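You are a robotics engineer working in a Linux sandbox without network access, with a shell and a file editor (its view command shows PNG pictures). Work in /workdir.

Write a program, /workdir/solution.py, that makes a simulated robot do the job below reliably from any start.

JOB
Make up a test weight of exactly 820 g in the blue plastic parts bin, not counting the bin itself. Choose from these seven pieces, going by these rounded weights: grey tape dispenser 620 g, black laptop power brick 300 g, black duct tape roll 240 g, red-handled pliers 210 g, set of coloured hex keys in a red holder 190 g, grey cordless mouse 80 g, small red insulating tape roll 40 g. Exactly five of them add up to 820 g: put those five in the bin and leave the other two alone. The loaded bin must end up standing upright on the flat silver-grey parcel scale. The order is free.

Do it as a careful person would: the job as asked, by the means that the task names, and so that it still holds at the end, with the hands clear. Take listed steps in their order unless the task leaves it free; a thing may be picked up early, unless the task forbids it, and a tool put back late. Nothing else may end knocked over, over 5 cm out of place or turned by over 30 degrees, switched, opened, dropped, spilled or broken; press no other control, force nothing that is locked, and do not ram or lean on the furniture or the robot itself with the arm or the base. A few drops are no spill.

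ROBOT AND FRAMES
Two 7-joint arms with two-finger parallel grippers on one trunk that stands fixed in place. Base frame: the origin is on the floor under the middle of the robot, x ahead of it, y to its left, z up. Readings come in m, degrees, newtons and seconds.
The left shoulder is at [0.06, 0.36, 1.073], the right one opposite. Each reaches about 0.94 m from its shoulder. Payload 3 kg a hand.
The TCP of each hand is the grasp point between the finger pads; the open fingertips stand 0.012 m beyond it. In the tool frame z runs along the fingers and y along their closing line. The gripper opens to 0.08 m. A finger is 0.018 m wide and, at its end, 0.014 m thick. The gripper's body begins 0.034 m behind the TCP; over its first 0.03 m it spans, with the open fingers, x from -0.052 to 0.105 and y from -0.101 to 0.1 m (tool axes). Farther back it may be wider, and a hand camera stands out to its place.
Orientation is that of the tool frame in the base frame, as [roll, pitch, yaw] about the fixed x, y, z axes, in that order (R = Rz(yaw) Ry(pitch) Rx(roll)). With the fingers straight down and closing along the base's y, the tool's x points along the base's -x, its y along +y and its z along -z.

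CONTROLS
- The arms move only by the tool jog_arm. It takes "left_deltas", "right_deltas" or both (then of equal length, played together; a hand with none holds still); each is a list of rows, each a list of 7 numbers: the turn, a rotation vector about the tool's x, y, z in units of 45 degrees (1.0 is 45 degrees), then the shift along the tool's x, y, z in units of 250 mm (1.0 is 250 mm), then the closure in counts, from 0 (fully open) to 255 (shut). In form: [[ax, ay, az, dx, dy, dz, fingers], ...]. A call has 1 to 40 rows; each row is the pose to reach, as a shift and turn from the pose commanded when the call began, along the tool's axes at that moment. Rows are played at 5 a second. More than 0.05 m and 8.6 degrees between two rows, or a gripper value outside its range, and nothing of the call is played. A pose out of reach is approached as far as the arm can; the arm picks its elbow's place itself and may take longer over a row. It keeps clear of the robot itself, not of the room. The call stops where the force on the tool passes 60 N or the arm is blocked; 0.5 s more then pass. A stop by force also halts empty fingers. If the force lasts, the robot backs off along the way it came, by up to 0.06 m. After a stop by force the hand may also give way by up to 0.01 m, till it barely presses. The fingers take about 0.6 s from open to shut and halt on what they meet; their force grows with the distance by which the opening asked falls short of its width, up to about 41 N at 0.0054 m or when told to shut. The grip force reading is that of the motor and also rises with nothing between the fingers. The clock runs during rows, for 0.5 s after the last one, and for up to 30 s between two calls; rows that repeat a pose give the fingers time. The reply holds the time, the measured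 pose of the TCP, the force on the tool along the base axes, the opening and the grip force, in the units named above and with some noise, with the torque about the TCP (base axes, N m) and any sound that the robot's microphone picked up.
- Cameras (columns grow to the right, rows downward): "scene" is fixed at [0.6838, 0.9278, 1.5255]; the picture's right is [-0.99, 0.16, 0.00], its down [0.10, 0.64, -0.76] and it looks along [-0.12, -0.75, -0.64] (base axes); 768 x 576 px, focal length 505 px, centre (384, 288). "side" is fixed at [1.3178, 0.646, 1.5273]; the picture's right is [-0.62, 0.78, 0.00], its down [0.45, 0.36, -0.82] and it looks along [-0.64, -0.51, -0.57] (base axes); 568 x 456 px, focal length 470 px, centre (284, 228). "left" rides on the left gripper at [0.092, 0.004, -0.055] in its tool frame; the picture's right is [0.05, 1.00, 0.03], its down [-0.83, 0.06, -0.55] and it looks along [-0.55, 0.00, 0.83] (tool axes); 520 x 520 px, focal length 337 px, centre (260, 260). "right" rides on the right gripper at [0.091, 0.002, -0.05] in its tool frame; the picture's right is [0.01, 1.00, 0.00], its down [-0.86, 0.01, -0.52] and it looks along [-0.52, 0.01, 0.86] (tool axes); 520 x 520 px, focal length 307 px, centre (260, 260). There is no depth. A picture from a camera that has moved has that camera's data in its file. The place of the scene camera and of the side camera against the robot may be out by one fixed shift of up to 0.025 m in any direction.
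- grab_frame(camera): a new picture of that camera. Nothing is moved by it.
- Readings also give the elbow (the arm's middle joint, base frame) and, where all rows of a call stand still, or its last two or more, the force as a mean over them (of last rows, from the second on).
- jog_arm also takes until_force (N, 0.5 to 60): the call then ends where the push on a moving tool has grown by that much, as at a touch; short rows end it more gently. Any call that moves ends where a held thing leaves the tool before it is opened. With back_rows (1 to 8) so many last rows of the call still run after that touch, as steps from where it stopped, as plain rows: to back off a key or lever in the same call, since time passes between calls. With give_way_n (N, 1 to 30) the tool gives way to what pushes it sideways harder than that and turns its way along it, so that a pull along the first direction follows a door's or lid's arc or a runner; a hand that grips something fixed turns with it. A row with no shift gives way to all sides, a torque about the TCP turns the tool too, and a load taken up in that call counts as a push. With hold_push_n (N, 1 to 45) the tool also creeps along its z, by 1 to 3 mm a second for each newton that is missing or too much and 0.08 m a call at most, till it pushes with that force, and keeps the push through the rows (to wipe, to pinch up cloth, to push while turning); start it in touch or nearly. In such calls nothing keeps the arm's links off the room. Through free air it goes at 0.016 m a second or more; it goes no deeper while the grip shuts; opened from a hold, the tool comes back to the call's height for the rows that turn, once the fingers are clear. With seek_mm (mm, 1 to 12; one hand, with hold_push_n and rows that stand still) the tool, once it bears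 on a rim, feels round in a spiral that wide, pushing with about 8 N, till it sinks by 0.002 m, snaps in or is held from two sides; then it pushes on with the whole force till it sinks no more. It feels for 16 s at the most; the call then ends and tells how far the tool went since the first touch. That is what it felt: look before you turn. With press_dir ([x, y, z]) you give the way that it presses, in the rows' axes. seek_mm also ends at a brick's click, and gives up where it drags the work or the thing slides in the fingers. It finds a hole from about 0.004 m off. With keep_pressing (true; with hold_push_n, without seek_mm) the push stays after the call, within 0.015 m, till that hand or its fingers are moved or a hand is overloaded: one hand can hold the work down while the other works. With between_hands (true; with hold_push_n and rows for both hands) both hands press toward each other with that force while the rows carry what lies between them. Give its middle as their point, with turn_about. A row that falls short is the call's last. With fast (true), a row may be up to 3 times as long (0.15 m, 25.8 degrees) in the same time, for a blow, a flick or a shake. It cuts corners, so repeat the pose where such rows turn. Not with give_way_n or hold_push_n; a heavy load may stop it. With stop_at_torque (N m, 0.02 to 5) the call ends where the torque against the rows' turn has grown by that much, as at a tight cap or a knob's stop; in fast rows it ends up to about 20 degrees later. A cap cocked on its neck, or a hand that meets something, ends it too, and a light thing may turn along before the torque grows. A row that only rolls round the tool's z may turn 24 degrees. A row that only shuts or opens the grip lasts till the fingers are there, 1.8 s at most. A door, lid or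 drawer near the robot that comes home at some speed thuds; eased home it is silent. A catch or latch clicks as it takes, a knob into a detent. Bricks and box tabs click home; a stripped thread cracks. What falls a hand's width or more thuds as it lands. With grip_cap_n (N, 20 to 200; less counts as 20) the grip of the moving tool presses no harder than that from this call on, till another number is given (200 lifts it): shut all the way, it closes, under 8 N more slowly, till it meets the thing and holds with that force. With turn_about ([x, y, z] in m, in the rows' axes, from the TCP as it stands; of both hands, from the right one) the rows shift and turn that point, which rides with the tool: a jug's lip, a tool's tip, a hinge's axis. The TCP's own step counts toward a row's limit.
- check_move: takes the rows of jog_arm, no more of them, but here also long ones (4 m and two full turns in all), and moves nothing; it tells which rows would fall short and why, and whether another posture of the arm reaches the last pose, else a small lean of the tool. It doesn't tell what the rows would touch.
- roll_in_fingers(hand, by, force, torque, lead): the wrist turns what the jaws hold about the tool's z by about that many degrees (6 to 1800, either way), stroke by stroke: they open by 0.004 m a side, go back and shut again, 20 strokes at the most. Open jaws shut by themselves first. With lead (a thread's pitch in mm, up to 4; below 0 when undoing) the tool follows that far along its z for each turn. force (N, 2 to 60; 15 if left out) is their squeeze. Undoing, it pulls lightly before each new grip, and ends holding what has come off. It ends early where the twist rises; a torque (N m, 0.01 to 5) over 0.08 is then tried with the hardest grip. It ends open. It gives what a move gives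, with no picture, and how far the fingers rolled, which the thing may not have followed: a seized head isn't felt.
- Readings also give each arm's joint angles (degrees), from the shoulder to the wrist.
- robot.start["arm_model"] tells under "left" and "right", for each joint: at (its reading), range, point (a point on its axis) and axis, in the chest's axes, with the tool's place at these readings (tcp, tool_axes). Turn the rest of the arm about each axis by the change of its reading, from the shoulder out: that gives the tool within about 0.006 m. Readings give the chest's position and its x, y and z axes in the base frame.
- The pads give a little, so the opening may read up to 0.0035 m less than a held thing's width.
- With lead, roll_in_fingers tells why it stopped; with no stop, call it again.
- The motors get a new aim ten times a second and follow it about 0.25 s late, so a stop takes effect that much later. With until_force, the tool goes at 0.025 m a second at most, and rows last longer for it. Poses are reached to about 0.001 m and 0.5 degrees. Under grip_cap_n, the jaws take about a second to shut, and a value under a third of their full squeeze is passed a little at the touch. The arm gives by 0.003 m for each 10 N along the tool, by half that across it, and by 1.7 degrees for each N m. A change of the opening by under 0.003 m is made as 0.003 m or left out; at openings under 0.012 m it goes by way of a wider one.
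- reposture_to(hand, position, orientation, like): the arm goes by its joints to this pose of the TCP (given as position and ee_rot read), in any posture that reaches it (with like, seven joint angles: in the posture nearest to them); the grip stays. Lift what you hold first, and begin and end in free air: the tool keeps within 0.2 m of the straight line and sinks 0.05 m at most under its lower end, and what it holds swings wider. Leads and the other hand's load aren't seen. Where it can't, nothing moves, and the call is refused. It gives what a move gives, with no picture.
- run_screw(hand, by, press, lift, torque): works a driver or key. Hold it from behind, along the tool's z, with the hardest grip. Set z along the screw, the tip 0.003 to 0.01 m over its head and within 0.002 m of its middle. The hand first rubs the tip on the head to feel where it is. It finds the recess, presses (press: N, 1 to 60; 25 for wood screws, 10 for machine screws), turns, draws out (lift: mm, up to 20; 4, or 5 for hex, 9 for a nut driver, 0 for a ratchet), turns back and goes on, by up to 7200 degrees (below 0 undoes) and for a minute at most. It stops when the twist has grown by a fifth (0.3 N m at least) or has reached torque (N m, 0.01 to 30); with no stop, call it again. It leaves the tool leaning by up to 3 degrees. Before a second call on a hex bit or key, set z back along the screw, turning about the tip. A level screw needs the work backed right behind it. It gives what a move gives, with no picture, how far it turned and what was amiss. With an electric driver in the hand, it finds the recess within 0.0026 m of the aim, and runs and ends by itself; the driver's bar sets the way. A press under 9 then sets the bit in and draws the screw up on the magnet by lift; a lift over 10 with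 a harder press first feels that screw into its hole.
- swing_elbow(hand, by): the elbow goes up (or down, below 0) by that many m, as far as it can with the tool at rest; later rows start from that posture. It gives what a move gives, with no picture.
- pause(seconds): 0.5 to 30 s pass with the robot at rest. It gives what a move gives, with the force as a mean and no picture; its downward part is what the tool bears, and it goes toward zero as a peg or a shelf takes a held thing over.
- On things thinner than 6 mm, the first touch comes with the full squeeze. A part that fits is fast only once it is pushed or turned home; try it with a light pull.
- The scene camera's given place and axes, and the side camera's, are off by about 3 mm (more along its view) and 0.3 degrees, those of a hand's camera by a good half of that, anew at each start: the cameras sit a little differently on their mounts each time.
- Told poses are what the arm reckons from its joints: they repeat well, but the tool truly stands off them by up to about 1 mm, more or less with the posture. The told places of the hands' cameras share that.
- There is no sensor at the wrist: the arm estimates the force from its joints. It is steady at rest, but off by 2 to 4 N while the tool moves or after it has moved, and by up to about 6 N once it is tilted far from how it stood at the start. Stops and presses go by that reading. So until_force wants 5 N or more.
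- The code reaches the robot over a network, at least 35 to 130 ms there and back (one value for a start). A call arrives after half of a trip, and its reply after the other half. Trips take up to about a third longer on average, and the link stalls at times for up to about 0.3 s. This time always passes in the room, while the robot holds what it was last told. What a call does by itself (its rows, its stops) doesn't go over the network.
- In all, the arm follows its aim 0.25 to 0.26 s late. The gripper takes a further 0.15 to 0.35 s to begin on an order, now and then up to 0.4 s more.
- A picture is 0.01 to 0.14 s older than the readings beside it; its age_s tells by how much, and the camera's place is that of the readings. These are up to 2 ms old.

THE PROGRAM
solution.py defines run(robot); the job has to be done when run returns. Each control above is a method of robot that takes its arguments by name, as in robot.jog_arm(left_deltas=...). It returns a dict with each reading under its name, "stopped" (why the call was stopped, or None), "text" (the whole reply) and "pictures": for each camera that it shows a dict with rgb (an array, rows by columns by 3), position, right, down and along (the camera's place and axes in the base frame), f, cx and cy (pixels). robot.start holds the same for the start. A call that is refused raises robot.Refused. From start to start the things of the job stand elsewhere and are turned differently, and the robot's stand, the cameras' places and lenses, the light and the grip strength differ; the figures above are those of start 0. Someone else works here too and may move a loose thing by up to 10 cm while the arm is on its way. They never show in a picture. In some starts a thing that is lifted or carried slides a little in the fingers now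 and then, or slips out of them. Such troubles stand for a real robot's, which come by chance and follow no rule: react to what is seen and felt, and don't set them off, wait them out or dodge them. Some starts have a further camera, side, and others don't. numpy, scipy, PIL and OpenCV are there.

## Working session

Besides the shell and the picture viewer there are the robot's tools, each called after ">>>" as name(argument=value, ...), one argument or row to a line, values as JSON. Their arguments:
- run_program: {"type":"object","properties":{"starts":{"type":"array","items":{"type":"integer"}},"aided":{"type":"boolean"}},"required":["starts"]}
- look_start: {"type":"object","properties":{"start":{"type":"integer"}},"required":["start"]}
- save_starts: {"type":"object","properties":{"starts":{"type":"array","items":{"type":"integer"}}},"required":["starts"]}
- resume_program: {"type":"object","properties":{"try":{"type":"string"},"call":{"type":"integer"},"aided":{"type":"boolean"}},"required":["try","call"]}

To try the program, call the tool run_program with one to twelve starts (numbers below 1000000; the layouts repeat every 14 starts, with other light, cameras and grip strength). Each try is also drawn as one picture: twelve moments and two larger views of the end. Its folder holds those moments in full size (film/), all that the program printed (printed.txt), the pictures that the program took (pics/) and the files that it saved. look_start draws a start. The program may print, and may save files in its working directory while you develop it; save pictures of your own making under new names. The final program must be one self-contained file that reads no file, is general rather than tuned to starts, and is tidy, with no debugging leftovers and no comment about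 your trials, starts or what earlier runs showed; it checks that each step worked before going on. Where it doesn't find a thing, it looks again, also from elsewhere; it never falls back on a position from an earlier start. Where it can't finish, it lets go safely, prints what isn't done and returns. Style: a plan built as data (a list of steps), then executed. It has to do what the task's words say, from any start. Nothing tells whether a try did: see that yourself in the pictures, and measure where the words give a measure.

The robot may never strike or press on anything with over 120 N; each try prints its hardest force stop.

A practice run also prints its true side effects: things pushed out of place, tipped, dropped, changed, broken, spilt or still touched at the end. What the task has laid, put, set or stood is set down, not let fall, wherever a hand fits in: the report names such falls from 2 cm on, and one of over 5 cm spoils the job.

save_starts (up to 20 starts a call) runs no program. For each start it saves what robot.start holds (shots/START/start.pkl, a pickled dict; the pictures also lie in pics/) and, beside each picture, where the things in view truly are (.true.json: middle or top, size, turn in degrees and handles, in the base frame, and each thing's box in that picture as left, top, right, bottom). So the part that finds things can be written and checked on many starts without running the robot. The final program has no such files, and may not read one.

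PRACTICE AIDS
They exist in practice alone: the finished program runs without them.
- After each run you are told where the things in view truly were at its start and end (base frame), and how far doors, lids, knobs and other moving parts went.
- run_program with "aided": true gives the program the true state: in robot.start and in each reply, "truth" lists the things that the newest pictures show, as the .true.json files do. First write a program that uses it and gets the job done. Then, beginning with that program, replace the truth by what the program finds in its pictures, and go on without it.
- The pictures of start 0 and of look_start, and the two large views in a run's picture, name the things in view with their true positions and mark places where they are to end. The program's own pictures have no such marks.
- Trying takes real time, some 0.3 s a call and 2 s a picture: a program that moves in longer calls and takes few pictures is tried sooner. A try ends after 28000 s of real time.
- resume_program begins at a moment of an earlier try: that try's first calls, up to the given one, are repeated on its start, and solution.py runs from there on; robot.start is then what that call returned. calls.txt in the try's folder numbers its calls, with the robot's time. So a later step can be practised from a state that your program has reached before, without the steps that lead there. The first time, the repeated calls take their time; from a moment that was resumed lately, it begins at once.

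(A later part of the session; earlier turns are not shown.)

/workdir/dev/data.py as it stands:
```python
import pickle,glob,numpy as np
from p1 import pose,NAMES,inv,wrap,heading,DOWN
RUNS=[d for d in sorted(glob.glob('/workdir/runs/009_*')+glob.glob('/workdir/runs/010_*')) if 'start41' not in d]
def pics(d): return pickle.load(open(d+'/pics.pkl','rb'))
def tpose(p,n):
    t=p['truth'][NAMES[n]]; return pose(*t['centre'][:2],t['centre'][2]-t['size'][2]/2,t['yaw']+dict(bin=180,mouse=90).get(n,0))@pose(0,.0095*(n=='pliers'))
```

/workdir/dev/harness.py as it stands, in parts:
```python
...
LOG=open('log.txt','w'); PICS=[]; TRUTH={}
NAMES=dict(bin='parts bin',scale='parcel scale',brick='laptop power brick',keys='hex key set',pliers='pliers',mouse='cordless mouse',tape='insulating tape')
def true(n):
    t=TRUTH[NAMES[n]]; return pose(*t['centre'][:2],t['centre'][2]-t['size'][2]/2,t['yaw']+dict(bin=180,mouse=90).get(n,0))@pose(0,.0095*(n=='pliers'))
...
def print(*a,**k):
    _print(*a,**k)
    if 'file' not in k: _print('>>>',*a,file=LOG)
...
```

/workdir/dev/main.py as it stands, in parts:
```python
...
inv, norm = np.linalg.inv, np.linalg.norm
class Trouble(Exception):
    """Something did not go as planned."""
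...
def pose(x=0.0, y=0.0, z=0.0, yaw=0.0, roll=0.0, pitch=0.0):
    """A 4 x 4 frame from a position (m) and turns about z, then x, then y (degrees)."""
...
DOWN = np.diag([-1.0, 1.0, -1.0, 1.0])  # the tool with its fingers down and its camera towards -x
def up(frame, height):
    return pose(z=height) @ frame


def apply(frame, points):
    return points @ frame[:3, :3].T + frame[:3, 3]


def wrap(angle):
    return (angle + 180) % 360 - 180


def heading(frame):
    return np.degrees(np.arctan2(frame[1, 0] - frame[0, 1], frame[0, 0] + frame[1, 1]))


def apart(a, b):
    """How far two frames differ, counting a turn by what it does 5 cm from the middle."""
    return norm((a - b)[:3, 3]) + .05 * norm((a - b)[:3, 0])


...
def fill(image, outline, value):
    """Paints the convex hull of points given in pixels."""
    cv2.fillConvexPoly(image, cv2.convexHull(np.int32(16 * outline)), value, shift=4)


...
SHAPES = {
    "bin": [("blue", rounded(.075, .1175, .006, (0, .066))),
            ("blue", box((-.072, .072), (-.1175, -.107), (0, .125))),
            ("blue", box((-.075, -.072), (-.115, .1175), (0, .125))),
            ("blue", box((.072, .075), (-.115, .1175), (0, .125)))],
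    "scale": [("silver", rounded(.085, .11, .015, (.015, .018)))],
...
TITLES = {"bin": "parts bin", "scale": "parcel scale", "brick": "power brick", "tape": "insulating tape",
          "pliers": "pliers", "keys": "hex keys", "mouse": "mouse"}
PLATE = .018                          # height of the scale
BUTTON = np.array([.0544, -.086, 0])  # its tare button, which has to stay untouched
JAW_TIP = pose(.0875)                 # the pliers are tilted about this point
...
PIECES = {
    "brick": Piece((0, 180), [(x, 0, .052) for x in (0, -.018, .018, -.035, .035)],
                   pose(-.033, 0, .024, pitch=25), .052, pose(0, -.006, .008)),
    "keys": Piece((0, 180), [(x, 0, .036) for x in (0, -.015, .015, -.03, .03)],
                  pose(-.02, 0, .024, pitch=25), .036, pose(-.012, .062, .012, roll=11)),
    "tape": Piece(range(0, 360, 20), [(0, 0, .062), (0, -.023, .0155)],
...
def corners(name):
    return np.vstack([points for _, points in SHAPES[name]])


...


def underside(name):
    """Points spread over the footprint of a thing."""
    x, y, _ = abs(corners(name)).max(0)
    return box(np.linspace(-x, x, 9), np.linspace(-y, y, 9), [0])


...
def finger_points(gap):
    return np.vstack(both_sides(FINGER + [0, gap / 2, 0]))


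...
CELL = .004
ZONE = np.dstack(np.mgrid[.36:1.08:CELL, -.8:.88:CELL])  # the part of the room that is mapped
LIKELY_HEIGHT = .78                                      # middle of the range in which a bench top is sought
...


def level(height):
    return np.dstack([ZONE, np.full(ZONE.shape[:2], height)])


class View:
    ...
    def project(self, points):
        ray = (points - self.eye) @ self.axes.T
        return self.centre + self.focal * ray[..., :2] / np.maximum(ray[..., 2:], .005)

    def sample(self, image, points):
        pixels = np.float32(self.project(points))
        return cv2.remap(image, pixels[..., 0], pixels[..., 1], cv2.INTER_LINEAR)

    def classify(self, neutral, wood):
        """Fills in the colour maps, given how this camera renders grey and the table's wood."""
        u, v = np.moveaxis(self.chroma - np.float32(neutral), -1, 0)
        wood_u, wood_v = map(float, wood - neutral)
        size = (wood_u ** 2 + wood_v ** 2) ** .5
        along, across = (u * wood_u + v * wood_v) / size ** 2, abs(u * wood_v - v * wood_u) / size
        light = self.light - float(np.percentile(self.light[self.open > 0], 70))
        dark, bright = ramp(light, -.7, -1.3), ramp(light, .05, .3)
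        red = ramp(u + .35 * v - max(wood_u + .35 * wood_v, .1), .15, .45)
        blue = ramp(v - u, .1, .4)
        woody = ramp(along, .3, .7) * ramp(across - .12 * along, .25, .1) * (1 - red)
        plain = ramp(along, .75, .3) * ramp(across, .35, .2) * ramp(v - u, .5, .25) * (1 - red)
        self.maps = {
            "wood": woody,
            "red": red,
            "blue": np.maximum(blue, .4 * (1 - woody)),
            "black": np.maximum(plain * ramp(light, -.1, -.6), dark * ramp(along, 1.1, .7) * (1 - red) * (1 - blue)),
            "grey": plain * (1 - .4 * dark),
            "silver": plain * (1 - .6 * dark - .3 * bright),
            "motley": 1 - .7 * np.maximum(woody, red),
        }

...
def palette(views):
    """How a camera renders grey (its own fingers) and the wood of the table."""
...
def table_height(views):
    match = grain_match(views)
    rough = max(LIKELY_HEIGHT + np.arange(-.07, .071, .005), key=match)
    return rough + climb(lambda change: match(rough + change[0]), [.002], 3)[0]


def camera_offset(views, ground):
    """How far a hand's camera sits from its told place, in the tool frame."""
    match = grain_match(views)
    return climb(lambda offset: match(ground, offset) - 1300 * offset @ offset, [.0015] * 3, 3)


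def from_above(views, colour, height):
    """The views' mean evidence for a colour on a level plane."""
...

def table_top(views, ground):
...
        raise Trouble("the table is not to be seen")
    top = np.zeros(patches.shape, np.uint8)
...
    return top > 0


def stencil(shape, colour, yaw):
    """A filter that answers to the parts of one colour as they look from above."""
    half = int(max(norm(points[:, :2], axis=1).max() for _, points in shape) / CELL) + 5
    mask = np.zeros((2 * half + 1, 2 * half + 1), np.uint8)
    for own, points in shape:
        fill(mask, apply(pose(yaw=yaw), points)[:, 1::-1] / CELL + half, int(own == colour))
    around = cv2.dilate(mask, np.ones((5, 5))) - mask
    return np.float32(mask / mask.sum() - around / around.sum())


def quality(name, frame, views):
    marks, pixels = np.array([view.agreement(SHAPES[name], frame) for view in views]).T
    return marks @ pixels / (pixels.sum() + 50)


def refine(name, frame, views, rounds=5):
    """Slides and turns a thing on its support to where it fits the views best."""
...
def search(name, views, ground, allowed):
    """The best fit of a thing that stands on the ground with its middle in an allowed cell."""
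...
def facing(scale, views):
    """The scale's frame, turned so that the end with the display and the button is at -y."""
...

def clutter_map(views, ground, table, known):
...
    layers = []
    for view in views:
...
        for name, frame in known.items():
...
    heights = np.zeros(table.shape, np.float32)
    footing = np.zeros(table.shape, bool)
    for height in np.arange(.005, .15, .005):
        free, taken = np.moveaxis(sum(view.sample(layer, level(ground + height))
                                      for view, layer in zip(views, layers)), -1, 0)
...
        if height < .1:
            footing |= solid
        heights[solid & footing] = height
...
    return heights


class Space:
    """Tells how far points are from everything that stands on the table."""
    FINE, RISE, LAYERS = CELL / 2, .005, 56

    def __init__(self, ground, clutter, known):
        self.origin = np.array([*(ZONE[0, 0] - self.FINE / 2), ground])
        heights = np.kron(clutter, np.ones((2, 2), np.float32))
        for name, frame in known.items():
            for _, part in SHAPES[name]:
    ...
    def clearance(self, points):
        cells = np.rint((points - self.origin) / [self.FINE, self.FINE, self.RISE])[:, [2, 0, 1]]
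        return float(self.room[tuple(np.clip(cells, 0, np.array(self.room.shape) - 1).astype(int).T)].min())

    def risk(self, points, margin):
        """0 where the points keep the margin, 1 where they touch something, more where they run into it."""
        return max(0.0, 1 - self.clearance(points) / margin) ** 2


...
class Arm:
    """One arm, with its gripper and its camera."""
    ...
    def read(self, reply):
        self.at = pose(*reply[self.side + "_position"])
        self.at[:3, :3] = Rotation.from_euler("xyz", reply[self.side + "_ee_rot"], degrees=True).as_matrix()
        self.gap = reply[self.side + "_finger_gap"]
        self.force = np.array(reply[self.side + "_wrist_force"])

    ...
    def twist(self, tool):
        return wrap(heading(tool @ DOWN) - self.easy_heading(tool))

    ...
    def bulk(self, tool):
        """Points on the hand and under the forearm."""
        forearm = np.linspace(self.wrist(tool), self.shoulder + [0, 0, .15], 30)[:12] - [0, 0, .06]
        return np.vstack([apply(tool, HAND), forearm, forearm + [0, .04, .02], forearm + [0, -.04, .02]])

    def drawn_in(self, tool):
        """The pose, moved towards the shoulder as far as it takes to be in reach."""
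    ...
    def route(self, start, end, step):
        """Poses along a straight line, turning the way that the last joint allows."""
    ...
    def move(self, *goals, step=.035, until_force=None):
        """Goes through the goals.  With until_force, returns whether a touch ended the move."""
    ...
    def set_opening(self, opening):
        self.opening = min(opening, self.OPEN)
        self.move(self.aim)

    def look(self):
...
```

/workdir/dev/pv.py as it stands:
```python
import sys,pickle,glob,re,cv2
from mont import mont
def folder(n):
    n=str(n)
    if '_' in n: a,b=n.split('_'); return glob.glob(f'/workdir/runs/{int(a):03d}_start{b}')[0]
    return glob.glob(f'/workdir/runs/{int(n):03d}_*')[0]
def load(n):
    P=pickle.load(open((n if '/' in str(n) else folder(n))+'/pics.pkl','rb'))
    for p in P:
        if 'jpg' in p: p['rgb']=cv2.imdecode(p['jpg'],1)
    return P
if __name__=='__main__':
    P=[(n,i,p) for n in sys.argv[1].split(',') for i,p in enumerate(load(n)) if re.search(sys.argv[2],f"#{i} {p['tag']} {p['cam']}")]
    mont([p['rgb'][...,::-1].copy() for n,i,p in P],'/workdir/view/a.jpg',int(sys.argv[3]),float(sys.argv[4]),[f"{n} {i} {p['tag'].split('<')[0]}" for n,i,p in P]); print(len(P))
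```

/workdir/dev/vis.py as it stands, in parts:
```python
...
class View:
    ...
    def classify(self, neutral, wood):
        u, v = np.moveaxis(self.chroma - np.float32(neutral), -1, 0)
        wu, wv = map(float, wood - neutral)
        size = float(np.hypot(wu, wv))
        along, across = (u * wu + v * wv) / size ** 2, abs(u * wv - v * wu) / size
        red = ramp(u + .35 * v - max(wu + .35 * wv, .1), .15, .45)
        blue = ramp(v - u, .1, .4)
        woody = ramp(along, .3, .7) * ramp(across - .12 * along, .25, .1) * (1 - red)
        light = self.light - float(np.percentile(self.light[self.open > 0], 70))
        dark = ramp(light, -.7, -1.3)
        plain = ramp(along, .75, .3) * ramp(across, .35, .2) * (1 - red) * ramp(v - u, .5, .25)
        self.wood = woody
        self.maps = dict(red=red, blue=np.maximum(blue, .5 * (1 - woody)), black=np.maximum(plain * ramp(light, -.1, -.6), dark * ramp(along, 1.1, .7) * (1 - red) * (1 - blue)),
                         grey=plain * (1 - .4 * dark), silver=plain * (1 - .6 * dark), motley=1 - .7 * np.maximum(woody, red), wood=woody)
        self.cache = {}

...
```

View /workdir/view/b.jpg

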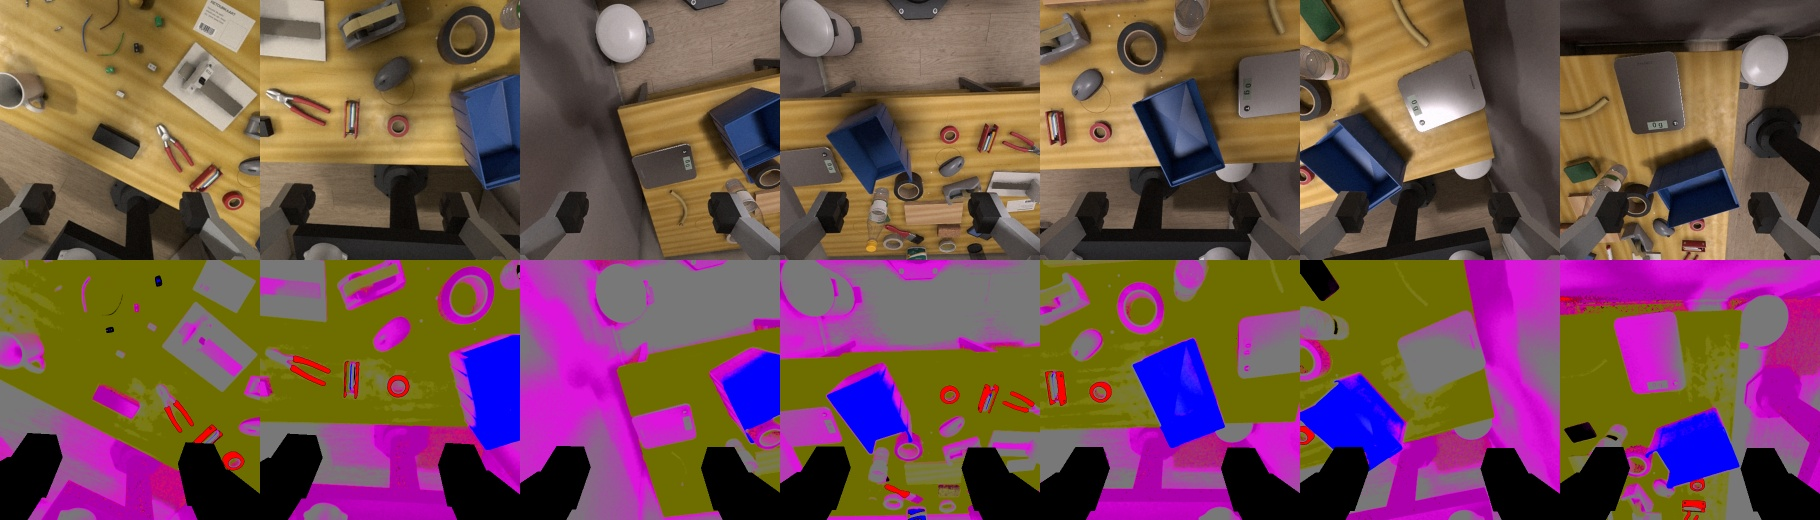

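```bash
cd /workdir/dev; python3 - <<'EOF'
s=open('main.py').read()
a=s.index('def table_top'); b=s.index('def stencil')
s=s[:a]+'''def table_top(views, ground):
    """The cells of the zone that belong to the table: the hull of its larger bare patches."""
    bare = from_above(views, "wood", ground) > .2 + 6 * from_above(views, "grey", ground)
    patches, _ = ndimage.label(ndimage.binary_opening(bare, iterations=3))
    large = (patches > 0) & (np.bincount(patches.ravel())[patches] > 300)
    if not large.any():
        raise Trouble("the table is not to be seen")
    top = np.zeros(patches.shape, np.uint8)
    fill(top, np.argwhere(large)[:, ::-1], 1)
    return top > 0


'''+s[b:]
a=s.index('def clutter_map'); b=s.index('class Space')
s=s[:a]+'''def clutter_map(views, ground, table, known):
    """Heights of whatever else stands on the table: the space through which the views see no bare wood."""
    layers = []
    for view in views:
        free, counts = view.maps["wood"].copy(), np.zeros_like(view.open)
        ahead = table & ((level(ground) - view.eye) @ view.axes[2] > .1)
        fill(counts, view.project(level(ground)[ahead]), 1)
        free = cv2.erode(free, np.ones((3, 3)))
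        for name, frame in known.items():
            fill(counts if name == "bin" else free, view.project(apply(frame, envelope(name))), int(name != "bin"))
        layers.append(np.dstack([free * view.open, (1 - free) * counts * view.open]))
    heights = np.zeros(table.shape, np.float32)
    footing = np.zeros(table.shape, bool)
    for height in np.arange(.005, .15, .005):
        free, taken = np.moveaxis(sum(view.sample(layer, level(ground + height))
                                      for view, layer in zip(views, layers)), -1, 0)
        solid = table & (taken > 1.9) & (taken > 3.5 * free)
        if height < .1:
            footing |= solid
        heights[solid & footing] = height
    tall = ndimage.binary_opening(heights > .125)
    heights[ndimage.binary_dilation(tall, iterations=2)] = TALLEST
    return heights


'''+s[b:]
s=s.replace('''def underside(name):''','''def envelope(name):
    """Points whose hull holds all of a thing, with a little to spare."""
    points = corners(name) + .002 * np.sign(corners(name))
    return np.vstack([points, points * [1, 1, 0]])


def underside(name):''')
s=s.replace('''is sought
''','''is sought
TALLEST = .22                                            # height allowed for tall things, whose top may be clear
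''')
s=s.replace("np.maximum(blue, .5 * (1 - woody))","np.maximum(blue, .4 * (1 - woody))")
open('main.py','w').write(s)
EOF
python3 u1.py '011_*'
```

```text
_start0 dz -2.0 bi 0.45 0.11 1    0|sc 0.68 0.29 2   -0|br 0.60 0.17 1    0|ta 0.73 0.22 1  102|pl 0.65 0.22 3    1|ke 0.37 0.18 5  180|mo 0.66 0.32 1   -0|17s
_start1 dz -1.5 bi 0.42 0.07 1   -0|sc 0.66 0.25 1    0|br 0.60 0.12 2 -179|ta 0.79 0.18 1  -70|pl 0.65 0.28 3   -0|ke 0.40 0.16 8    0|mo 0.63 0.33 1    0|17s
start10 dz -1.5 bi 0.43 0.19 1   -0|sc 0.53 0.24 2    0|br 0.37 0.18 4    0|ta 0.76 0.22 1  -83|pl 0.66 0.35 5   -0|ke 0.35 0.15 1   -1|mo 0.51 0.43 2    1|16s
start11 dz 5.5 bi 0.48 0.10 1    0|sc 0.63 0.28 1    2|br 0.57 0.18 1    1|ta 0.66 0.23 1   96|pl 0.61 0.29 3   -0|ke 0.41 0.18 2  180|mo 0.52 0.32 3    2|16s
start12 dz 0.0 bi 0.42 0.05 2    0|sc 0.59 0.30 2    0|br 0.47 0.17 2    1|ta 0.59 0.18 1  -49|pl 0.61 0.32 4    1|ke 0.22 0.15 5   -1|mo 0.59 0.34 2 -178|16s
_start3 dz -4.0 bi 0.49 0.13 1    0|sc 0.61 0.28 2    0|br 0.57 0.23 2 -179|ta 0.77 0.22 1  -82|pl 0.65 0.28 4    1|ke 0.41 0.23 6  180|mo 0.67 0.25 3  179|17s
start41 dz 2.5 bi 0.48 0.09 1    0|sc 0.38 0.37 861  -78|br 0.61 0.23 2   -1|ta 0.73 0.20 1  110|pl 0.58 0.24 4    1|ke 0.29 0.14 3  180|mo 0.52 0.21 2    1|17s
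_start6 dz -1.0 bi 0.47 0.07 1   -0|sc 0.68 0.23 1   -0|br 0.48 0.13 3  179|ta 0.73 0.19 1 -153|pl 0.63 0.33 3    0|ke 0.40 0.17 4   -0|mo 0.60 0.31 2 -177|17s
```

```bash
cd /workdir/dev; cat > job.py <<'EOF'
# ----------------------------------------------------------------- working

# Poses from which each hand surveys the table, as (x, y, z, yaw, roll, pitch).
SURVEY = {
    "left": [(.52, .12, 1.2, 0, 0, 5), (.52, .38, 1.2, 0, 0, 5), (.52, .64, 1.2, 0, 0, 5), (.67, .71, 1.18, -80, 0, 0),
             (.77, .56, 1.18, -150, 0, 15), (.79, .34, 1.18, -165, 0, 15), (.75, .12, 1.18, -180, 0, 15)],
    "right": [(.54, -.44, 1.2, -10, 0, 0), (.52, -.24, 1.2, 0, 0, 5), (.52, -.05, 1.2, 0, 0, 5), (.66, -.05, 1.18, 90, 0, 0),
              (.75, -.12, 1.18, 180, 0, 15), (.79, -.38, 1.18, 165, 0, 15), (.72, -.42, 1.18, 90, 0, 10)],
}
LENS = np.array([.089, 0, -.052])  # the hand camera, and the ray on which the fingers hide least, in the tool frame
GAZE = np.array([-.47, 0, .883])
FINGERTIP = .0122                  # how far the fingers reach beyond the TCP
TOUCH = 9                          # newtons that count as a touch
CONVINCING = {"bin": .35, "scale": .45, "brick": .45, "tape": .45, "pliers": .45, "keys": .3, "mouse": .4}

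# grip: the tool's pose in the thing's frame; goal: where the thing is to be set down, if not in the bin.
Grasp = namedtuple("Grasp", "cost arm grip width opening goal")


def cheapest(options):
    return min(options, key=lambda option: option[0])


def mirrored(frame, side, axis):
    """A pose mirrored, if side is -1, across one of the axes in which it is given."""
    flip = np.ones(4)
    flip[axis] = side
    return np.diag(flip) @ frame @ np.diag([1, side, 1, 1])


class Job:
    """What the robot knows about the table, and the steps that it can take there."""

    def __init__(self, robot):
        self.arms = [Arm(robot, "left"), Arm(robot, "right")]
        self.loader = None  # the arm beside the scale
        self.side = 1       # over which long wall of the bin its camera hangs
        self.ground = self.table = self.clutter = None
        self.views, self.where, self.spaces = {}, {}, {}
        self.loaded = []
        self.held = self.grasp = None

    # -- keeping track

    def note(self, name, frame):
        self.where[name] = frame
        self.spaces = {without: space for without, space in self.spaces.items() if without == name}

    def space(self, without=None):
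        if without not in self.spaces:
            known = {name: frame for name, frame in self.where.items() if name != without}
            self.spaces[without] = Space(self.ground, self.clutter, known)
        return self.spaces[without]

    def cost(self, arm, tool, opening, without=None):
        """How awkward a pose of the hand is: well under 1 if it is in reach and clear of everything."""
        strain, space = arm.strain(tool), self.space(without)
        if strain >= 10:
            return 10 * strain
        return strain + space.risk(apply(tool, finger_points(opening)), .008) + space.risk(arm.bulk(tool), .025)

    def vacant(self, name):
        """The cells of the table in which no other known thing lies."""
        cells = np.uint8(self.table)
        for other, frame in self.where.items():
            if other not in (name, "scale") and (name, other) != ("scale", "bin"):
                fill(cells, (apply(frame, .8 * corners(other))[:, 1::-1] - ZONE[0, 0, ::-1]) / CELL, 0)
        return cells > 0

    def hold(self, name):
        """The tool's pose in a piece's frame while the piece is put in the bin."""
        return mirrored(PIECES[name].hold, self.side, 1) @ DOWN

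    def slot(self, name):
        return self.where["bin"] @ mirrored(PIECES[name].slot, self.side, 0)

    # -- getting about

    def travel(self, arm, goal):
        """Takes the hand up, over and down to a pose, as high as it takes to pass everything."""
        for other in self.arms:
            if other is not arm and goal is not arm.rest and apart(other.aim, other.rest) > .01:
                self.travel(other, other.rest)
        tips = finger_points(max(arm.gap, arm.opening))
        if self.held and arm is self.grasp.arm:
            tips = np.vstack([tips, apply(inv(self.grasp.grip), underside(self.held))])
        for height in max(arm.aim[2, 3], goal[2, 3]) + np.arange(0, .3, .02):
            way = [arm.drawn_in(up(tool, height - tool[2, 3])) for tool in (arm.aim, goal)]
            if self.clutter is None or all(
                    self.space(self.held).clearance(np.vstack([apply(tool, tips), arm.bulk(tool)])) > .02
                    for tool in way[:1] + arm.route(*way, .015)):
                break
        arm.move(*way, *arm.route(way[1], arm.drawn_in(goal), .025))

    # -- looking

    def tour(self):
        """Pictures of the whole table from both hands."""
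        for arm in self.arms:
            self.views[arm] = []
            for place in SURVEY[arm.side]:
                self.travel(arm, pose(*place) @ DOWN)
                if arm.opening < arm.OPEN - .002:
                    arm.set_opening(arm.OPEN)
                self.views[arm].append(arm.look())

    def map_table(self, names):
        """Finds the named things in the pictures of the last tour, and what else is in the way."""
        views = sum(self.views.values(), [])
        self.table = table_top(views, self.ground)
        for name in names:
            self.where.pop(name, None)
        for name in names:
            frame = refine(name, search(name, views, self.ground, self.vacant(name)), views)
            self.note(name, facing(frame, views) if name == "scale" else frame)
        self.clutter, self.spaces = clutter_map(views, self.ground, self.table, self.where), {}

    def look_at(self, arm, target, yaw, distance):
        """A picture of a point from as straight above as the arm manages."""
        options = []
        for turn, pitch, more in itertools.product(range(-180, 180, 30), (28, 15, 0, -15), (0, .06, .12, .18)):
            tool = pose(*target, yaw + turn, pitch=pitch) @ DOWN @ pose(*-(LENS + (distance + more) * GAZE))
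            options.append((self.cost(arm, up(tool, -.02), arm.OPEN) + 10 * (arm.strain(tool) >= 10)
                            + abs(turn) / 500 + (28 - pitch) / 200 + 2 * more, tool))
        self.travel(arm, cheapest(options)[1])
        if arm.opening < arm.OPEN:
            arm.set_opening(arm.OPEN)
        return arm.look()

    def inspect(self, arm, name, yaw):
        """Measures where a thing is from close by, and goes looking for it if it has gone."""
        distance = near = .3 if name == "scale" else .23
        for _ in range(6):
            before = self.where[name]
            view = self.look_at(arm, before[:3, 3] + [0, 0, corners(name)[:, 2].max()], yaw, distance)
            frame = refine(name, before, [view])
            if apart(frame, before) > .012 or quality(name, frame, [view]) < CONVINCING[name] + .1:
                around = self.vacant(name) & (norm(ZONE - before[:2, 3], axis=-1) < .65 * distance)
                other = refine(name, search(name, [view], before[2, 3], around), [view])
                if quality(name, other, [view]) > quality(name, frame, [view]) + .05:
                    frame = other
            DBG("inspect", name, frame, quality(name, frame, [view]))
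            if quality(name, frame, [view]) > CONVINCING[name] * (1 if distance == near else .8):
                self.note(name, facing(frame, [view]) if name == "scale" else frame)
                if distance == near and apart(frame, before) < .025:
                    return view
                distance = near
            elif distance == near:
                distance = .42
            else:
                self.tour()
                self.map_table([name])
                distance = near
        raise Trouble(f"the {TITLES[name]} is not to be found")

    # -- picking up and setting down

    def pick(self, name, choose):
        """Takes hold of a thing with the grasp that choose gives for it where it now lies."""
        for _ in range(4):
            grasp, before = choose(name), self.where[name]
            self.inspect(grasp.arm, name, heading(before @ grasp.grip @ DOWN))
            if apart(self.where[name], before) < .015:
                break
        else:
            raise Trouble(f"the {TITLES[name]} does not stay in one place")
        arm, tool = grasp.arm, self.where[name] @ grasp.grip
        DBG("grasp", name, None, grasp.cost, arm.side, (grasp.grip @ DOWN)[:3, 3], Rotation.from_matrix((grasp.grip @ DOWN)[:3, :3]).as_euler("ZXY", degrees=True), grasp.opening, None if grasp.goal is None else (grasp.goal[:2, 3], heading(grasp.goal)))
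        if grasp.cost >= 100:
            raise Trouble(f"the {TITLES[name]} is out of reach")
        arm.opening = grasp.opening
        self.travel(arm, up(tool, .06))
        if arm.move(tool, step=.005, until_force=TOUCH) and arm.at[2, 3] > tool[2, 3] + .003:
            raise Trouble(f"the hand met something on its way down to the {TITLES[name]}")
        arm.set_opening(0)
        arm.look()
        if abs(arm.gap - grasp.width) > .002 + .15 * grasp.width:
            arm.set_opening(grasp.opening)
            raise Trouble(f"the fingers missed the {TITLES[name]}")
        self.held, self.grasp = name, grasp._replace(width=arm.gap)
        return arm

    def check_hold(self):
        if self.grasp.arm.gap < .6 * self.grasp.width:
            name, self.held = self.held, None
            raise Trouble(f"the {TITLES[name]} slipped out of the fingers")

    def set_down(self, goal):
        """Carries what is held to a pose, lowers it till it stands and lets go."""
        name, arm, tool = self.held, self.grasp.arm, goal @ self.grasp.grip
        arm.move(arm.drawn_in(up(arm.aim, .03)), step=.015)
        self.check_hold()
        self.travel(arm, up(tool, .035))
        arm.look()
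        self.check_hold()
        arm.move(up(tool, .004), *arm.route(up(tool, .004), up(tool, -.002), .002), step=.005, until_force=TOUCH)
        self.let_go(.012)
        self.note(name, goal)

    def let_go(self, play):
        arm, self.held = self.grasp.arm, None
        arm.set_opening(arm.gap + play)
        arm.move(arm.drawn_in(up(arm.aim, .045)), step=.012)

    # -- choosing grasps

    def loading_cost(self, frame, side):
        """How awkward it is to fill a bin that stands at a pose."""
        return sum(self.cost(self.loader, frame @ mirrored(piece.slot @ piece.hold, side, 0) @ DOWN, piece.width, "bin")
                   for piece in PIECES.values())

    def bin_grasp(self, name):
        """A pinch on a long wall, to stand the bin across the scale and clear of its button."""
        options = []
        for turn, skew in itertools.product((90, -90), (0, -8, 8, 16, 24)):
            goal = self.where["scale"] @ pose(0, .014 - min(skew, 0) / 1000, PLATE, turn + skew)
            base = (min(self.loading_cost(goal, side) for side in (1, -1)) + abs(skew) / 80
                    + self.space(name).risk(apply(up(goal, .03), underside(name)), .02))
            for wall, yaw, pitch in itertools.product((.0735, -.0735), (90, -90), (0, 12, -12)):
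                grip = pose(wall, 0, .105, yaw, pitch=pitch) @ DOWN
                tools = self.where[name] @ grip, goal @ grip
                swing = abs(self.loader.twist(tools[0]) - self.loader.twist(tools[1]))
                cost = base + sum(self.cost(self.loader, tool, .03, name) for tool in tools) + swing / 1000 + abs(pitch) / 30
                options.append(Grasp(cost, self.loader, grip, .003, .03, goal))
        return cheapest(options)

    def loading_grasp(self, name, frame):
        """The grasp with which a piece that lies at a pose goes straight into the bin."""
        piece = PIECES[name]
        opening = piece.width + (.011 if name == "tape" else .016)
        grips = [pose(yaw=turn) @ self.hold(name) for turn in piece.turns]
        return cheapest(Grasp(self.cost(self.loader, frame @ grip, opening, name), self.loader, grip, piece.width, opening, None)
                        for grip in grips)

    def free_spots(self, name):
        """Poses on the bare table from which a piece can go into the bin, each with its cost."""
        inland = ndimage.distance_transform_edt(self.table)[::8, ::8] * CELL > .11
        spots = []
        for place in ZONE[::8, ::8][inland & (norm(ZONE[::8, ::8] - [.62, 0], axis=-1) < .22)]:
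            for yaw in range(0, max(PIECES[name].turns[1:2] or [360]), 30):
                frame = pose(*place, self.ground, yaw)
                crowding = self.space(name).risk(apply(frame, underside(name)), .05)
                if crowding < .9:
                    spots.append((crowding + 2 * self.loading_grasp(name, frame).cost, frame))
        if not spots:
            raise Trouble("there is no free place on the table")
        return sorted(spots, key=lambda spot: spot[0])

    def pinches(self, name):
        """All ways of picking a piece up where it lies, the best first."""
        piece, options = PIECES[name], []
        for turn, (x, y, width), roll, pitch, play in itertools.product(
                sorted({*piece.turns, 180}), piece.pinches, (0, 8, -8, 16, -16), (0, 15, -15, 30, -30), (.016, .008)):
            grip = pose(yaw=turn) @ pose(x if turn in piece.turns else -x, y, roll=roll, pitch=pitch) @ DOWN
            opening = width + (min(play, .011) if y else play)
            grip = up(grip, .003 - apply(grip, finger_points(opening))[:, 2].min())
            bias = abs(roll) / 30 + abs(pitch) / 200 + 5 * np.hypot(x, y) + 10 * (.016 - play)
            options += [Grasp(bias + self.cost(arm, self.where[name] @ grip, opening, name), arm, grip, width, opening, None)
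                        for arm in self.arms]
        return sorted(options, key=lambda grasp: grasp.cost)

    def piece_grasp(self, name):
        """The grasp for the bin if the piece lies well for it, else one that takes it to a better place."""
        best = self.loading_grasp(name, self.where[name])
        if best.cost > .35:
            spots = self.free_spots(name)
            for pinch, (cost, goal) in itertools.product(self.pinches(name)[:25], spots):
                cost += .3 + pinch.cost
                if cost < best.cost:
                    cost += self.cost(pinch.arm, goal @ pinch.grip, pinch.width + .012, name)
                    best = cheapest([best, pinch._replace(cost=cost, goal=goal)])
        return best

    # -- the steps of the plan

    def survey(self):
        self.tour()
        for arm, views in self.views.items():
            arm.palette = palette(views)
            for view in views:
                view.classify(*arm.palette)
        self.ground = table_height(sum(self.views.values(), []))
        self.map_table(list(SHAPES))
        self.loader = min(self.arms, key=lambda arm: norm(self.where["scale"][:3, 3] - arm.shoulder))

    def feel_table(self):
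        """Touches the table for its exact height, and trims the cameras by that."""
        inland = ndimage.distance_transform_edt(self.table)[::6, ::6] * CELL > .07
        tools = [pose(*place, self.ground + FINGERTIP, yaw) @ DOWN for place in ZONE[::6, ::6][inland] for yaw in (0, 90, -90)]
        _, arm, tool = cheapest((self.cost(arm, tool, .03) + self.space().risk(arm.bulk(tool), .06) + abs(tool[1, 3]) / 4
                                 + self.space().risk(apply(tool, finger_points(.03)), .06), arm, tool)
                                for arm in self.arms for tool in tools if arm.strain(tool) < 1)
        arm.opening = .02
        self.travel(arm, up(tool, .06))
        if not arm.move(up(tool, .01), *arm.route(up(tool, .01), up(tool, -.012), .002), step=.005, until_force=TOUCH):
            raise Trouble("the table is lower than it looks")
        if arm.at[2, 3] > tool[2, 3] + .01:
            raise Trouble("the hand met something above the table")
        self.ground = arm.at[2, 3] - FINGERTIP
        arm.move(up(tool, .1), step=.02)
        for arm, views in self.views.items():
            change = camera_offset(views, self.ground)
            arm.offset += change
            for view in views:
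                view.eye += view.tool[:3, :3] @ change
        self.map_table(list(SHAPES))
        for name, frame in self.where.items(): DBG("survey", name, frame)

    def check_bin(self):
        """Looks into the bin, and makes sure that it stands on the scale and off the button."""
        view = self.inspect(self.loader, "bin", heading(self.slot("brick")))
        scale, frame = self.where["scale"], self.where["bin"]
        if norm((frame - scale)[:2, 3]) > .04 or abs(apply(inv(frame) @ scale, BUTTON)[0]) < .085:
            raise Trouble("the bin does not stand well on the scale")
        return view

    def move_bin(self):
        self.inspect(self.loader, "scale", heading(self.where["scale"]) + 90)
        self.pick("bin", self.bin_grasp)
        self.set_down(self.grasp.goal)
        self.side = min((1, -1), key=lambda side: self.loading_cost(self.where["bin"], side))
        self.check_bin()

    def load(self, name):
        for _ in range(3):
            arm = self.pick(name, self.piece_grasp)
            if self.grasp.goal is None:
                break
            self.set_down(self.grasp.goal)
        else:
            raise Trouble(f"the {TITLES[name]} cannot be brought to a good place")
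        hold = self.hold(name)
        if name == "pliers":
            tilted = [JAW_TIP @ pose(pitch=angle) @ inv(JAW_TIP) @ hold for angle in range(0, 56, 5)]
            arm.move(*(arm.drawn_in(self.where[name] @ grip) for grip in tilted))
            way = [self.slot(name) @ grip for grip in tilted[4::-1]]
        else:
            way = [self.slot(name) @ hold]
        arm.move(arm.drawn_in(up(arm.aim, .03)), step=.015)
        self.check_hold()
        self.travel(arm, up(way[0], .145 - PIECES[name].slot[2, 3] * (name != "pliers")))
        arm.look()
        self.check_hold()
        if arm.move(*way, step=.005, until_force=TOUCH):
            DBG("early", name, None, (arm.at - way[-1])[:3, 3])
        arm.look()
        self.check_hold()
        self.let_go(.006)
        self.loaded.append(name)
        self.note(name, self.slot(name))
        view = self.check_bin()
        self.note(name, refine(name, self.slot(name), [view]))
        DBG("loaded", name, self.where[name], quality(name, self.where[name], [view]))

    def clear_hands(self):
        for arm in self.arms:
            self.travel(arm, arm.rest)


Step = namedtuple("Step", "text action arguments")
PLAN = [
    Step("look over the table", Job.survey, ()),
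    Step("feel the height of the table", Job.feel_table, ()),
    Step("stand the bin on the scale", Job.move_bin, ()),
    *(Step(f"put the {TITLES[name]} in the bin", Job.load, (name,)) for name in PIECES),
    Step("take the hands away", Job.clear_hands, ()),
]


def run(robot):
    job = Job(robot)
    for step in PLAN:
        try:
            step.action(job, *step.arguments)
        except (Trouble, robot.Refused) as trouble:
            print(f"{step.text}: {trouble}")
            for arm in job.arms: arm.look()
            return
EOF
cat >> harness.py <<'EOF'
def DBG(what,name,frame,*more):
    np.set_printoptions(precision=3,suppress=True,linewidth=250); x=''
    if frame is not None:
        x=f'at {frame[:3,3]} {heading(frame):.0f}'
        if NAMES.get(name) in TRUTH:
            t=TRUTH[NAMES[name]]; x+=f' err {np.round((frame-true(name))[:3,3]*1000,1)} {wrap(heading(frame)-heading(true(name))):.0f}'
            if what=='loaded': x+=f" in bin {np.round((inv(true('bin'))@[*t['centre'],1])[:3]*1000)} tilt {t['tilt']}"
    print('  ##',what,name,x,*[round(float(m),3) if isinstance(m,(float,np.floating)) else m for m in more],file=LOG)
EOF
cat > build.sh <<'EOF'
#!/bin/bash
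cd /workdir/dev
if [ "$1" = final ]; then cat main.py job.py | grep -v 'DBG(' > ../solution.py; else cat main.py job.py harness.py > ../solution.py; fi
python3 -m py_compile ../solution.py && rm -rf ../__pycache__; wc -l ../solution.py
EOF
chmod +x build.sh; ./build.sh
```

```text
1018 ../solution.py
```

```bash
cd /workdir/dev; python3 -c "
import cv2; i=cv2.imread('/workdir/view/a.jpg'); cv2.imwrite('/workdir/view/b.jpg',cv2.resize(i,None,fx=.75,fy=.75,interpolation=cv2.INTER_AREA))"; wc -l main.py job.py harness.py
```

```text
  589 main.py
  378 job.py
   51 harness.py
 1018 total
```

View /workdir/view/b.jpg

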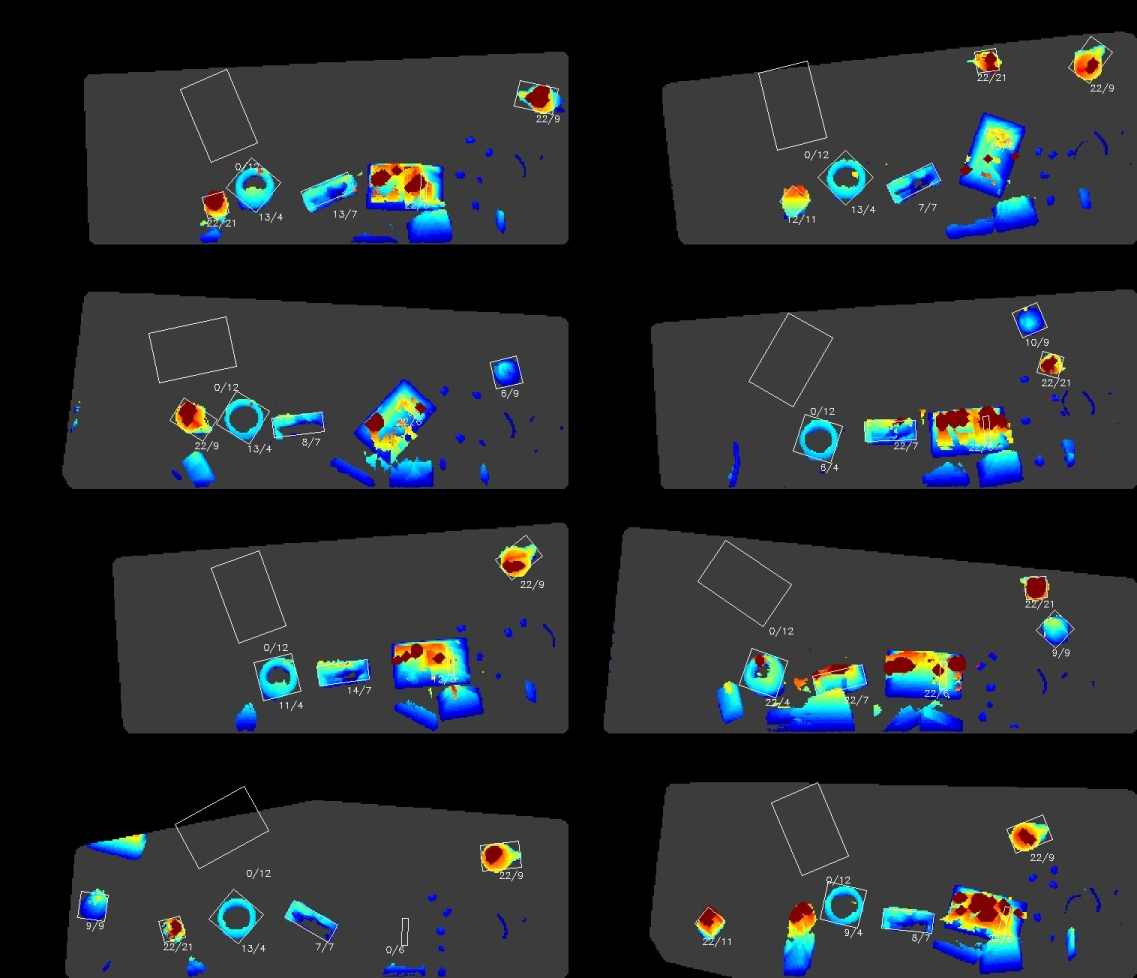

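```bash
cd /workdir/dev; python3 - <<'EOF'
s=open('job.py').read()
s=s.replace('''        """The cells of the table in which no other known thing lies."""
        cells = np.uint8(self.table)''','''        """The cells on and about the table in which no other known thing lies."""
        cells = np.uint8(ndimage.distance_transform_edt(~self.table) * CELL < (.04 if name in PIECES else .16))''')
open('job.py','w').write(s)
s=open('main.py').read()
s=s.replace("binary_opening(bare, iterations=3)","binary_opening(bare, iterations=2)").replace("[patches] > 300","[patches] > 200")
open('main.py','w').write(s)
EOF
./build.sh
```

```text
1018 ../solution.py
```

>>> run_program(
  starts=[0,1,6,41],
  aided=true,
)

```text
start 0: the program ran to its end; ended at 102 s after 41 calls; force stops 0; side effects: none; picture: runs/012_start0/film.png
truly, at the start (base frame, m): laptop power brick middle [0.651, 0.528, 0.797], turned 94.0 degrees; parts bin middle [0.704, -0.151, 0.846], turned 113.0 degrees; hex key set middle [0.692, 0.223, 0.798], turned 176.0 degrees; pliers middle [0.731, 0.37, 0.791], turned 67.0 degrees; cordless mouse middle [0.82, 0.118, 0.802], turned 42.0 degrees; insulating tape middle [0.681, 0.091, 0.793], turned -102.0 degrees; parcel scale middle [0.827, -0.428, 0.793], turned -172.0 degrees
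truly, at the end (base frame, m): laptop power brick middle [0.651, 0.528, 0.797], turned 94.0 degrees; parts bin middle [0.704, -0.151, 0.846], turned 113.0 degrees; hex key set middle [0.692, 0.223, 0.798], turned 176.0 degrees; pliers middle [0.731, 0.37, 0.791], turned 67.0 degrees; cordless mouse middle [0.82, 0.118, 0.802], turned 42.0 degrees; insulating tape middle [0.681, 0.091, 0.793], turned -102.0 degrees; parcel scale middle [0.827, -0.428, 0.793], turned -172.0 degrees; lid middle [0.968, -0.161, 0.994], turned 15.0 degrees; parcel scale tare button middle [0.761, -0.35, 0.803], slid to -0.0 (shut 0.0, open 0.002); water bottle middle [0.968, -0.161, 0.89], turned 15.0 degrees; duct tape middle [0.909, -0.048, 0.808], turned 50.0 degrees
truly, parts that move: sixteen amp breaker lever turns from -35 (shut) to 35 (open) degrees: -35 at the start, -35 to -35 on the way, -35 at the end; parcel scale tare button slides from 0 (shut) to 2 (open) mm: -0 at the start, -0 to -0 on the way, -0 at the end
stand the bin on the scale: the parts bin is out of reach

start 1: the program ran to its end; ended at 218 s after 87 calls; force stops 0; side effects: none; picture: runs/012_start1/film.png
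truly, at the start (base frame, m): laptop power brick middle [0.769, 0.183, 0.8], turned -157.0 degrees; parts bin middle [0.673, -0.136, 0.849], turned 104.0 degrees; hex key set middle [0.648, 0.246, 0.8], turned 29.0 degrees; pliers middle [0.662, 0.326, 0.794], turned 8.0 degrees; cordless mouse middle [0.686, 0.59, 0.804], turned -20.0 degrees; insulating tape middle [0.624, 0.095, 0.796], turned 70.0 degrees; parcel scale middle [0.775, -0.369, 0.795], turned -136.0 degrees; lid middle [0.541, 0.439, 0.996], turned -81.0 degrees; water bottle middle [0.541, 0.439, 0.893], turned -81.0 degrees; sixteen amp breaker lever middle [0.757, 0.464, 0.87], turned to -35.0 degrees (shut -35.0, open 35.0); sixteen amp breaker middle [0.76, 0.473, 0.833], turned 70.0 degrees
truly, at the end (base frame, m): laptop power brick middle [0.783, -0.374, 0.822], turned -45.0 degrees; parts bin middle [0.781, -0.378, 0.867], turned -45.0 degrees; hex key set middle [0.648, 0.246, 0.8], turned 29.0 degrees; pliers middle [0.662, 0.326, 0.794], turned 8.0 degrees; cordless mouse middle [0.686, 0.59, 0.804], turned -20.0 degrees; insulating tape middle [0.624, 0.095, 0.796], turned 70.0 degrees; parcel scale middle [0.775, -0.369, 0.795], turned -136.0 degrees; lid middle [0.541, 0.439, 0.996], turned -81.0 degrees; water bottle middle [0.541, 0.439, 0.893], turned -81.0 degrees; sixteen amp breaker lever middle [0.757, 0.464, 0.87], turned to -35.0 degrees (shut -35.0, open 35.0); sixteen amp breaker middle [0.76, 0.473, 0.833], turned 70.0 degrees; tape dispenser middle [0.902, 0.223, 0.822], turned 116.0 degrees; breaker rail board middle [0.817, 0.453, 0.795], turned 70.0 degrees; duct tape middle [0.886, 0.021, 0.81], turned -45.0 degrees
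truly, parts that move: sixteen amp breaker lever turns from -35 (shut) to 35 (open) degrees: -35 at the start, -35 to -35 on the way, -35 at the end; parcel scale tare button slides from 0 (shut) to 2 (open) mm: -0 at the start, -0 to -0 on the way, -0 at the end
put the hex keys in the bin: the right arm stopped short (out of reach)

start 6: the program ran to its end; ended at 272 s after 116 calls; force stops 0; side effects: none; picture: runs/012_start6/film.png
truly, at the start (base frame, m): laptop power brick middle [0.732, 0.145, 0.784], turned -161.0 degrees; parts bin middle [0.644, -0.085, 0.833], turned 113.0 degrees; hex key set middle [0.666, 0.413, 0.785], turned 26.0 degrees; pliers middle [0.692, 0.337, 0.778], turned 4.0 degrees; cordless mouse middle [0.695, 0.243, 0.789], turned 93.0 degrees; insulating tape middle [0.563, 0.161, 0.78], turned 153.0 degrees; parcel scale middle [0.672, -0.416, 0.78], turned 117.0 degrees; mug middle [0.658, 0.566, 0.818], turned 111.0 degrees
truly, at the end (base frame, m): laptop power brick middle [0.655, -0.417, 0.806], turned -153.0 degrees; parts bin middle [0.658, -0.422, 0.851], turned 27.0 degrees; hex key set middle [0.683, -0.478, 0.807], turned 27.0 degrees; pliers middle [0.692, 0.337, 0.778], turned 4.0 degrees; cordless mouse middle [0.695, 0.243, 0.789], turned 93.0 degrees; insulating tape middle [0.563, 0.161, 0.78], turned 153.0 degrees; parcel scale middle [0.672, -0.416, 0.78], turned 117.0 degrees; mug middle [0.658, 0.566, 0.818], turned 111.0 degrees
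truly, parts that move: sixteen amp breaker lever turns from -35 (shut) to 35 (open) degrees: -35 at the start, -35 to -35 on the way, -35 at the end; parcel scale tare button slides from 0 (shut) to 2 (open) mm: -0 at the start, -0 to -0 on the way, -0 at the end
put the insulating tape in the bin: the right arm stopped short (out of reach)

start 41: the program ran to its end; ended at 129 s after 54 calls; force stops 0; side effects: none; picture: runs/012_start41/film.png
truly, at the start (base frame, m): laptop power brick middle [0.675, 0.425, 0.79], turned 53.0 degrees; parts bin middle [0.639, -0.143, 0.838], turned -151.0 degrees; hex key set middle [0.705, 0.15, 0.79], turned -99.0 degrees; pliers middle [0.721, 0.272, 0.784], turned 8.0 degrees; cordless mouse middle [0.785, 0.08, 0.794], turned -47.0 degrees; insulating tape middle [0.596, 0.104, 0.785], turned -110.0 degrees; parcel scale middle [0.607, -0.444, 0.785], turned -104.0 degrees
truly, at the end (base frame, m): laptop power brick middle [0.675, 0.425, 0.79], turned 53.0 degrees; parts bin middle [0.618, -0.447, 0.857], turned 166.0 degrees; hex key set middle [0.705, 0.15, 0.79], turned -99.0 degrees; pliers middle [0.721, 0.272, 0.784], turned 8.0 degrees; cordless mouse middle [0.785, 0.08, 0.794], turned -47.0 degrees; insulating tape middle [0.596, 0.104, 0.785], turned -110.0 degrees; parcel scale middle [0.607, -0.444, 0.785], turned -104.0 degrees; parcel scale tare button middle [0.51, -0.476, 0.795], slid to -0.0 (shut 0.0, open 0.002)
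truly, parts that move: parcel scale tare button slides from 0 (shut) to 2 (open) mm: -0 at the start, -0 to -0 on the way, -0 at the end; sixteen amp breaker lever turns from -35 (shut) to 35 (open) degrees: -35 at the start, -35 to -35 on the way, -35 at the end
put the power brick in the bin: the right arm stopped short (out of reach)
```

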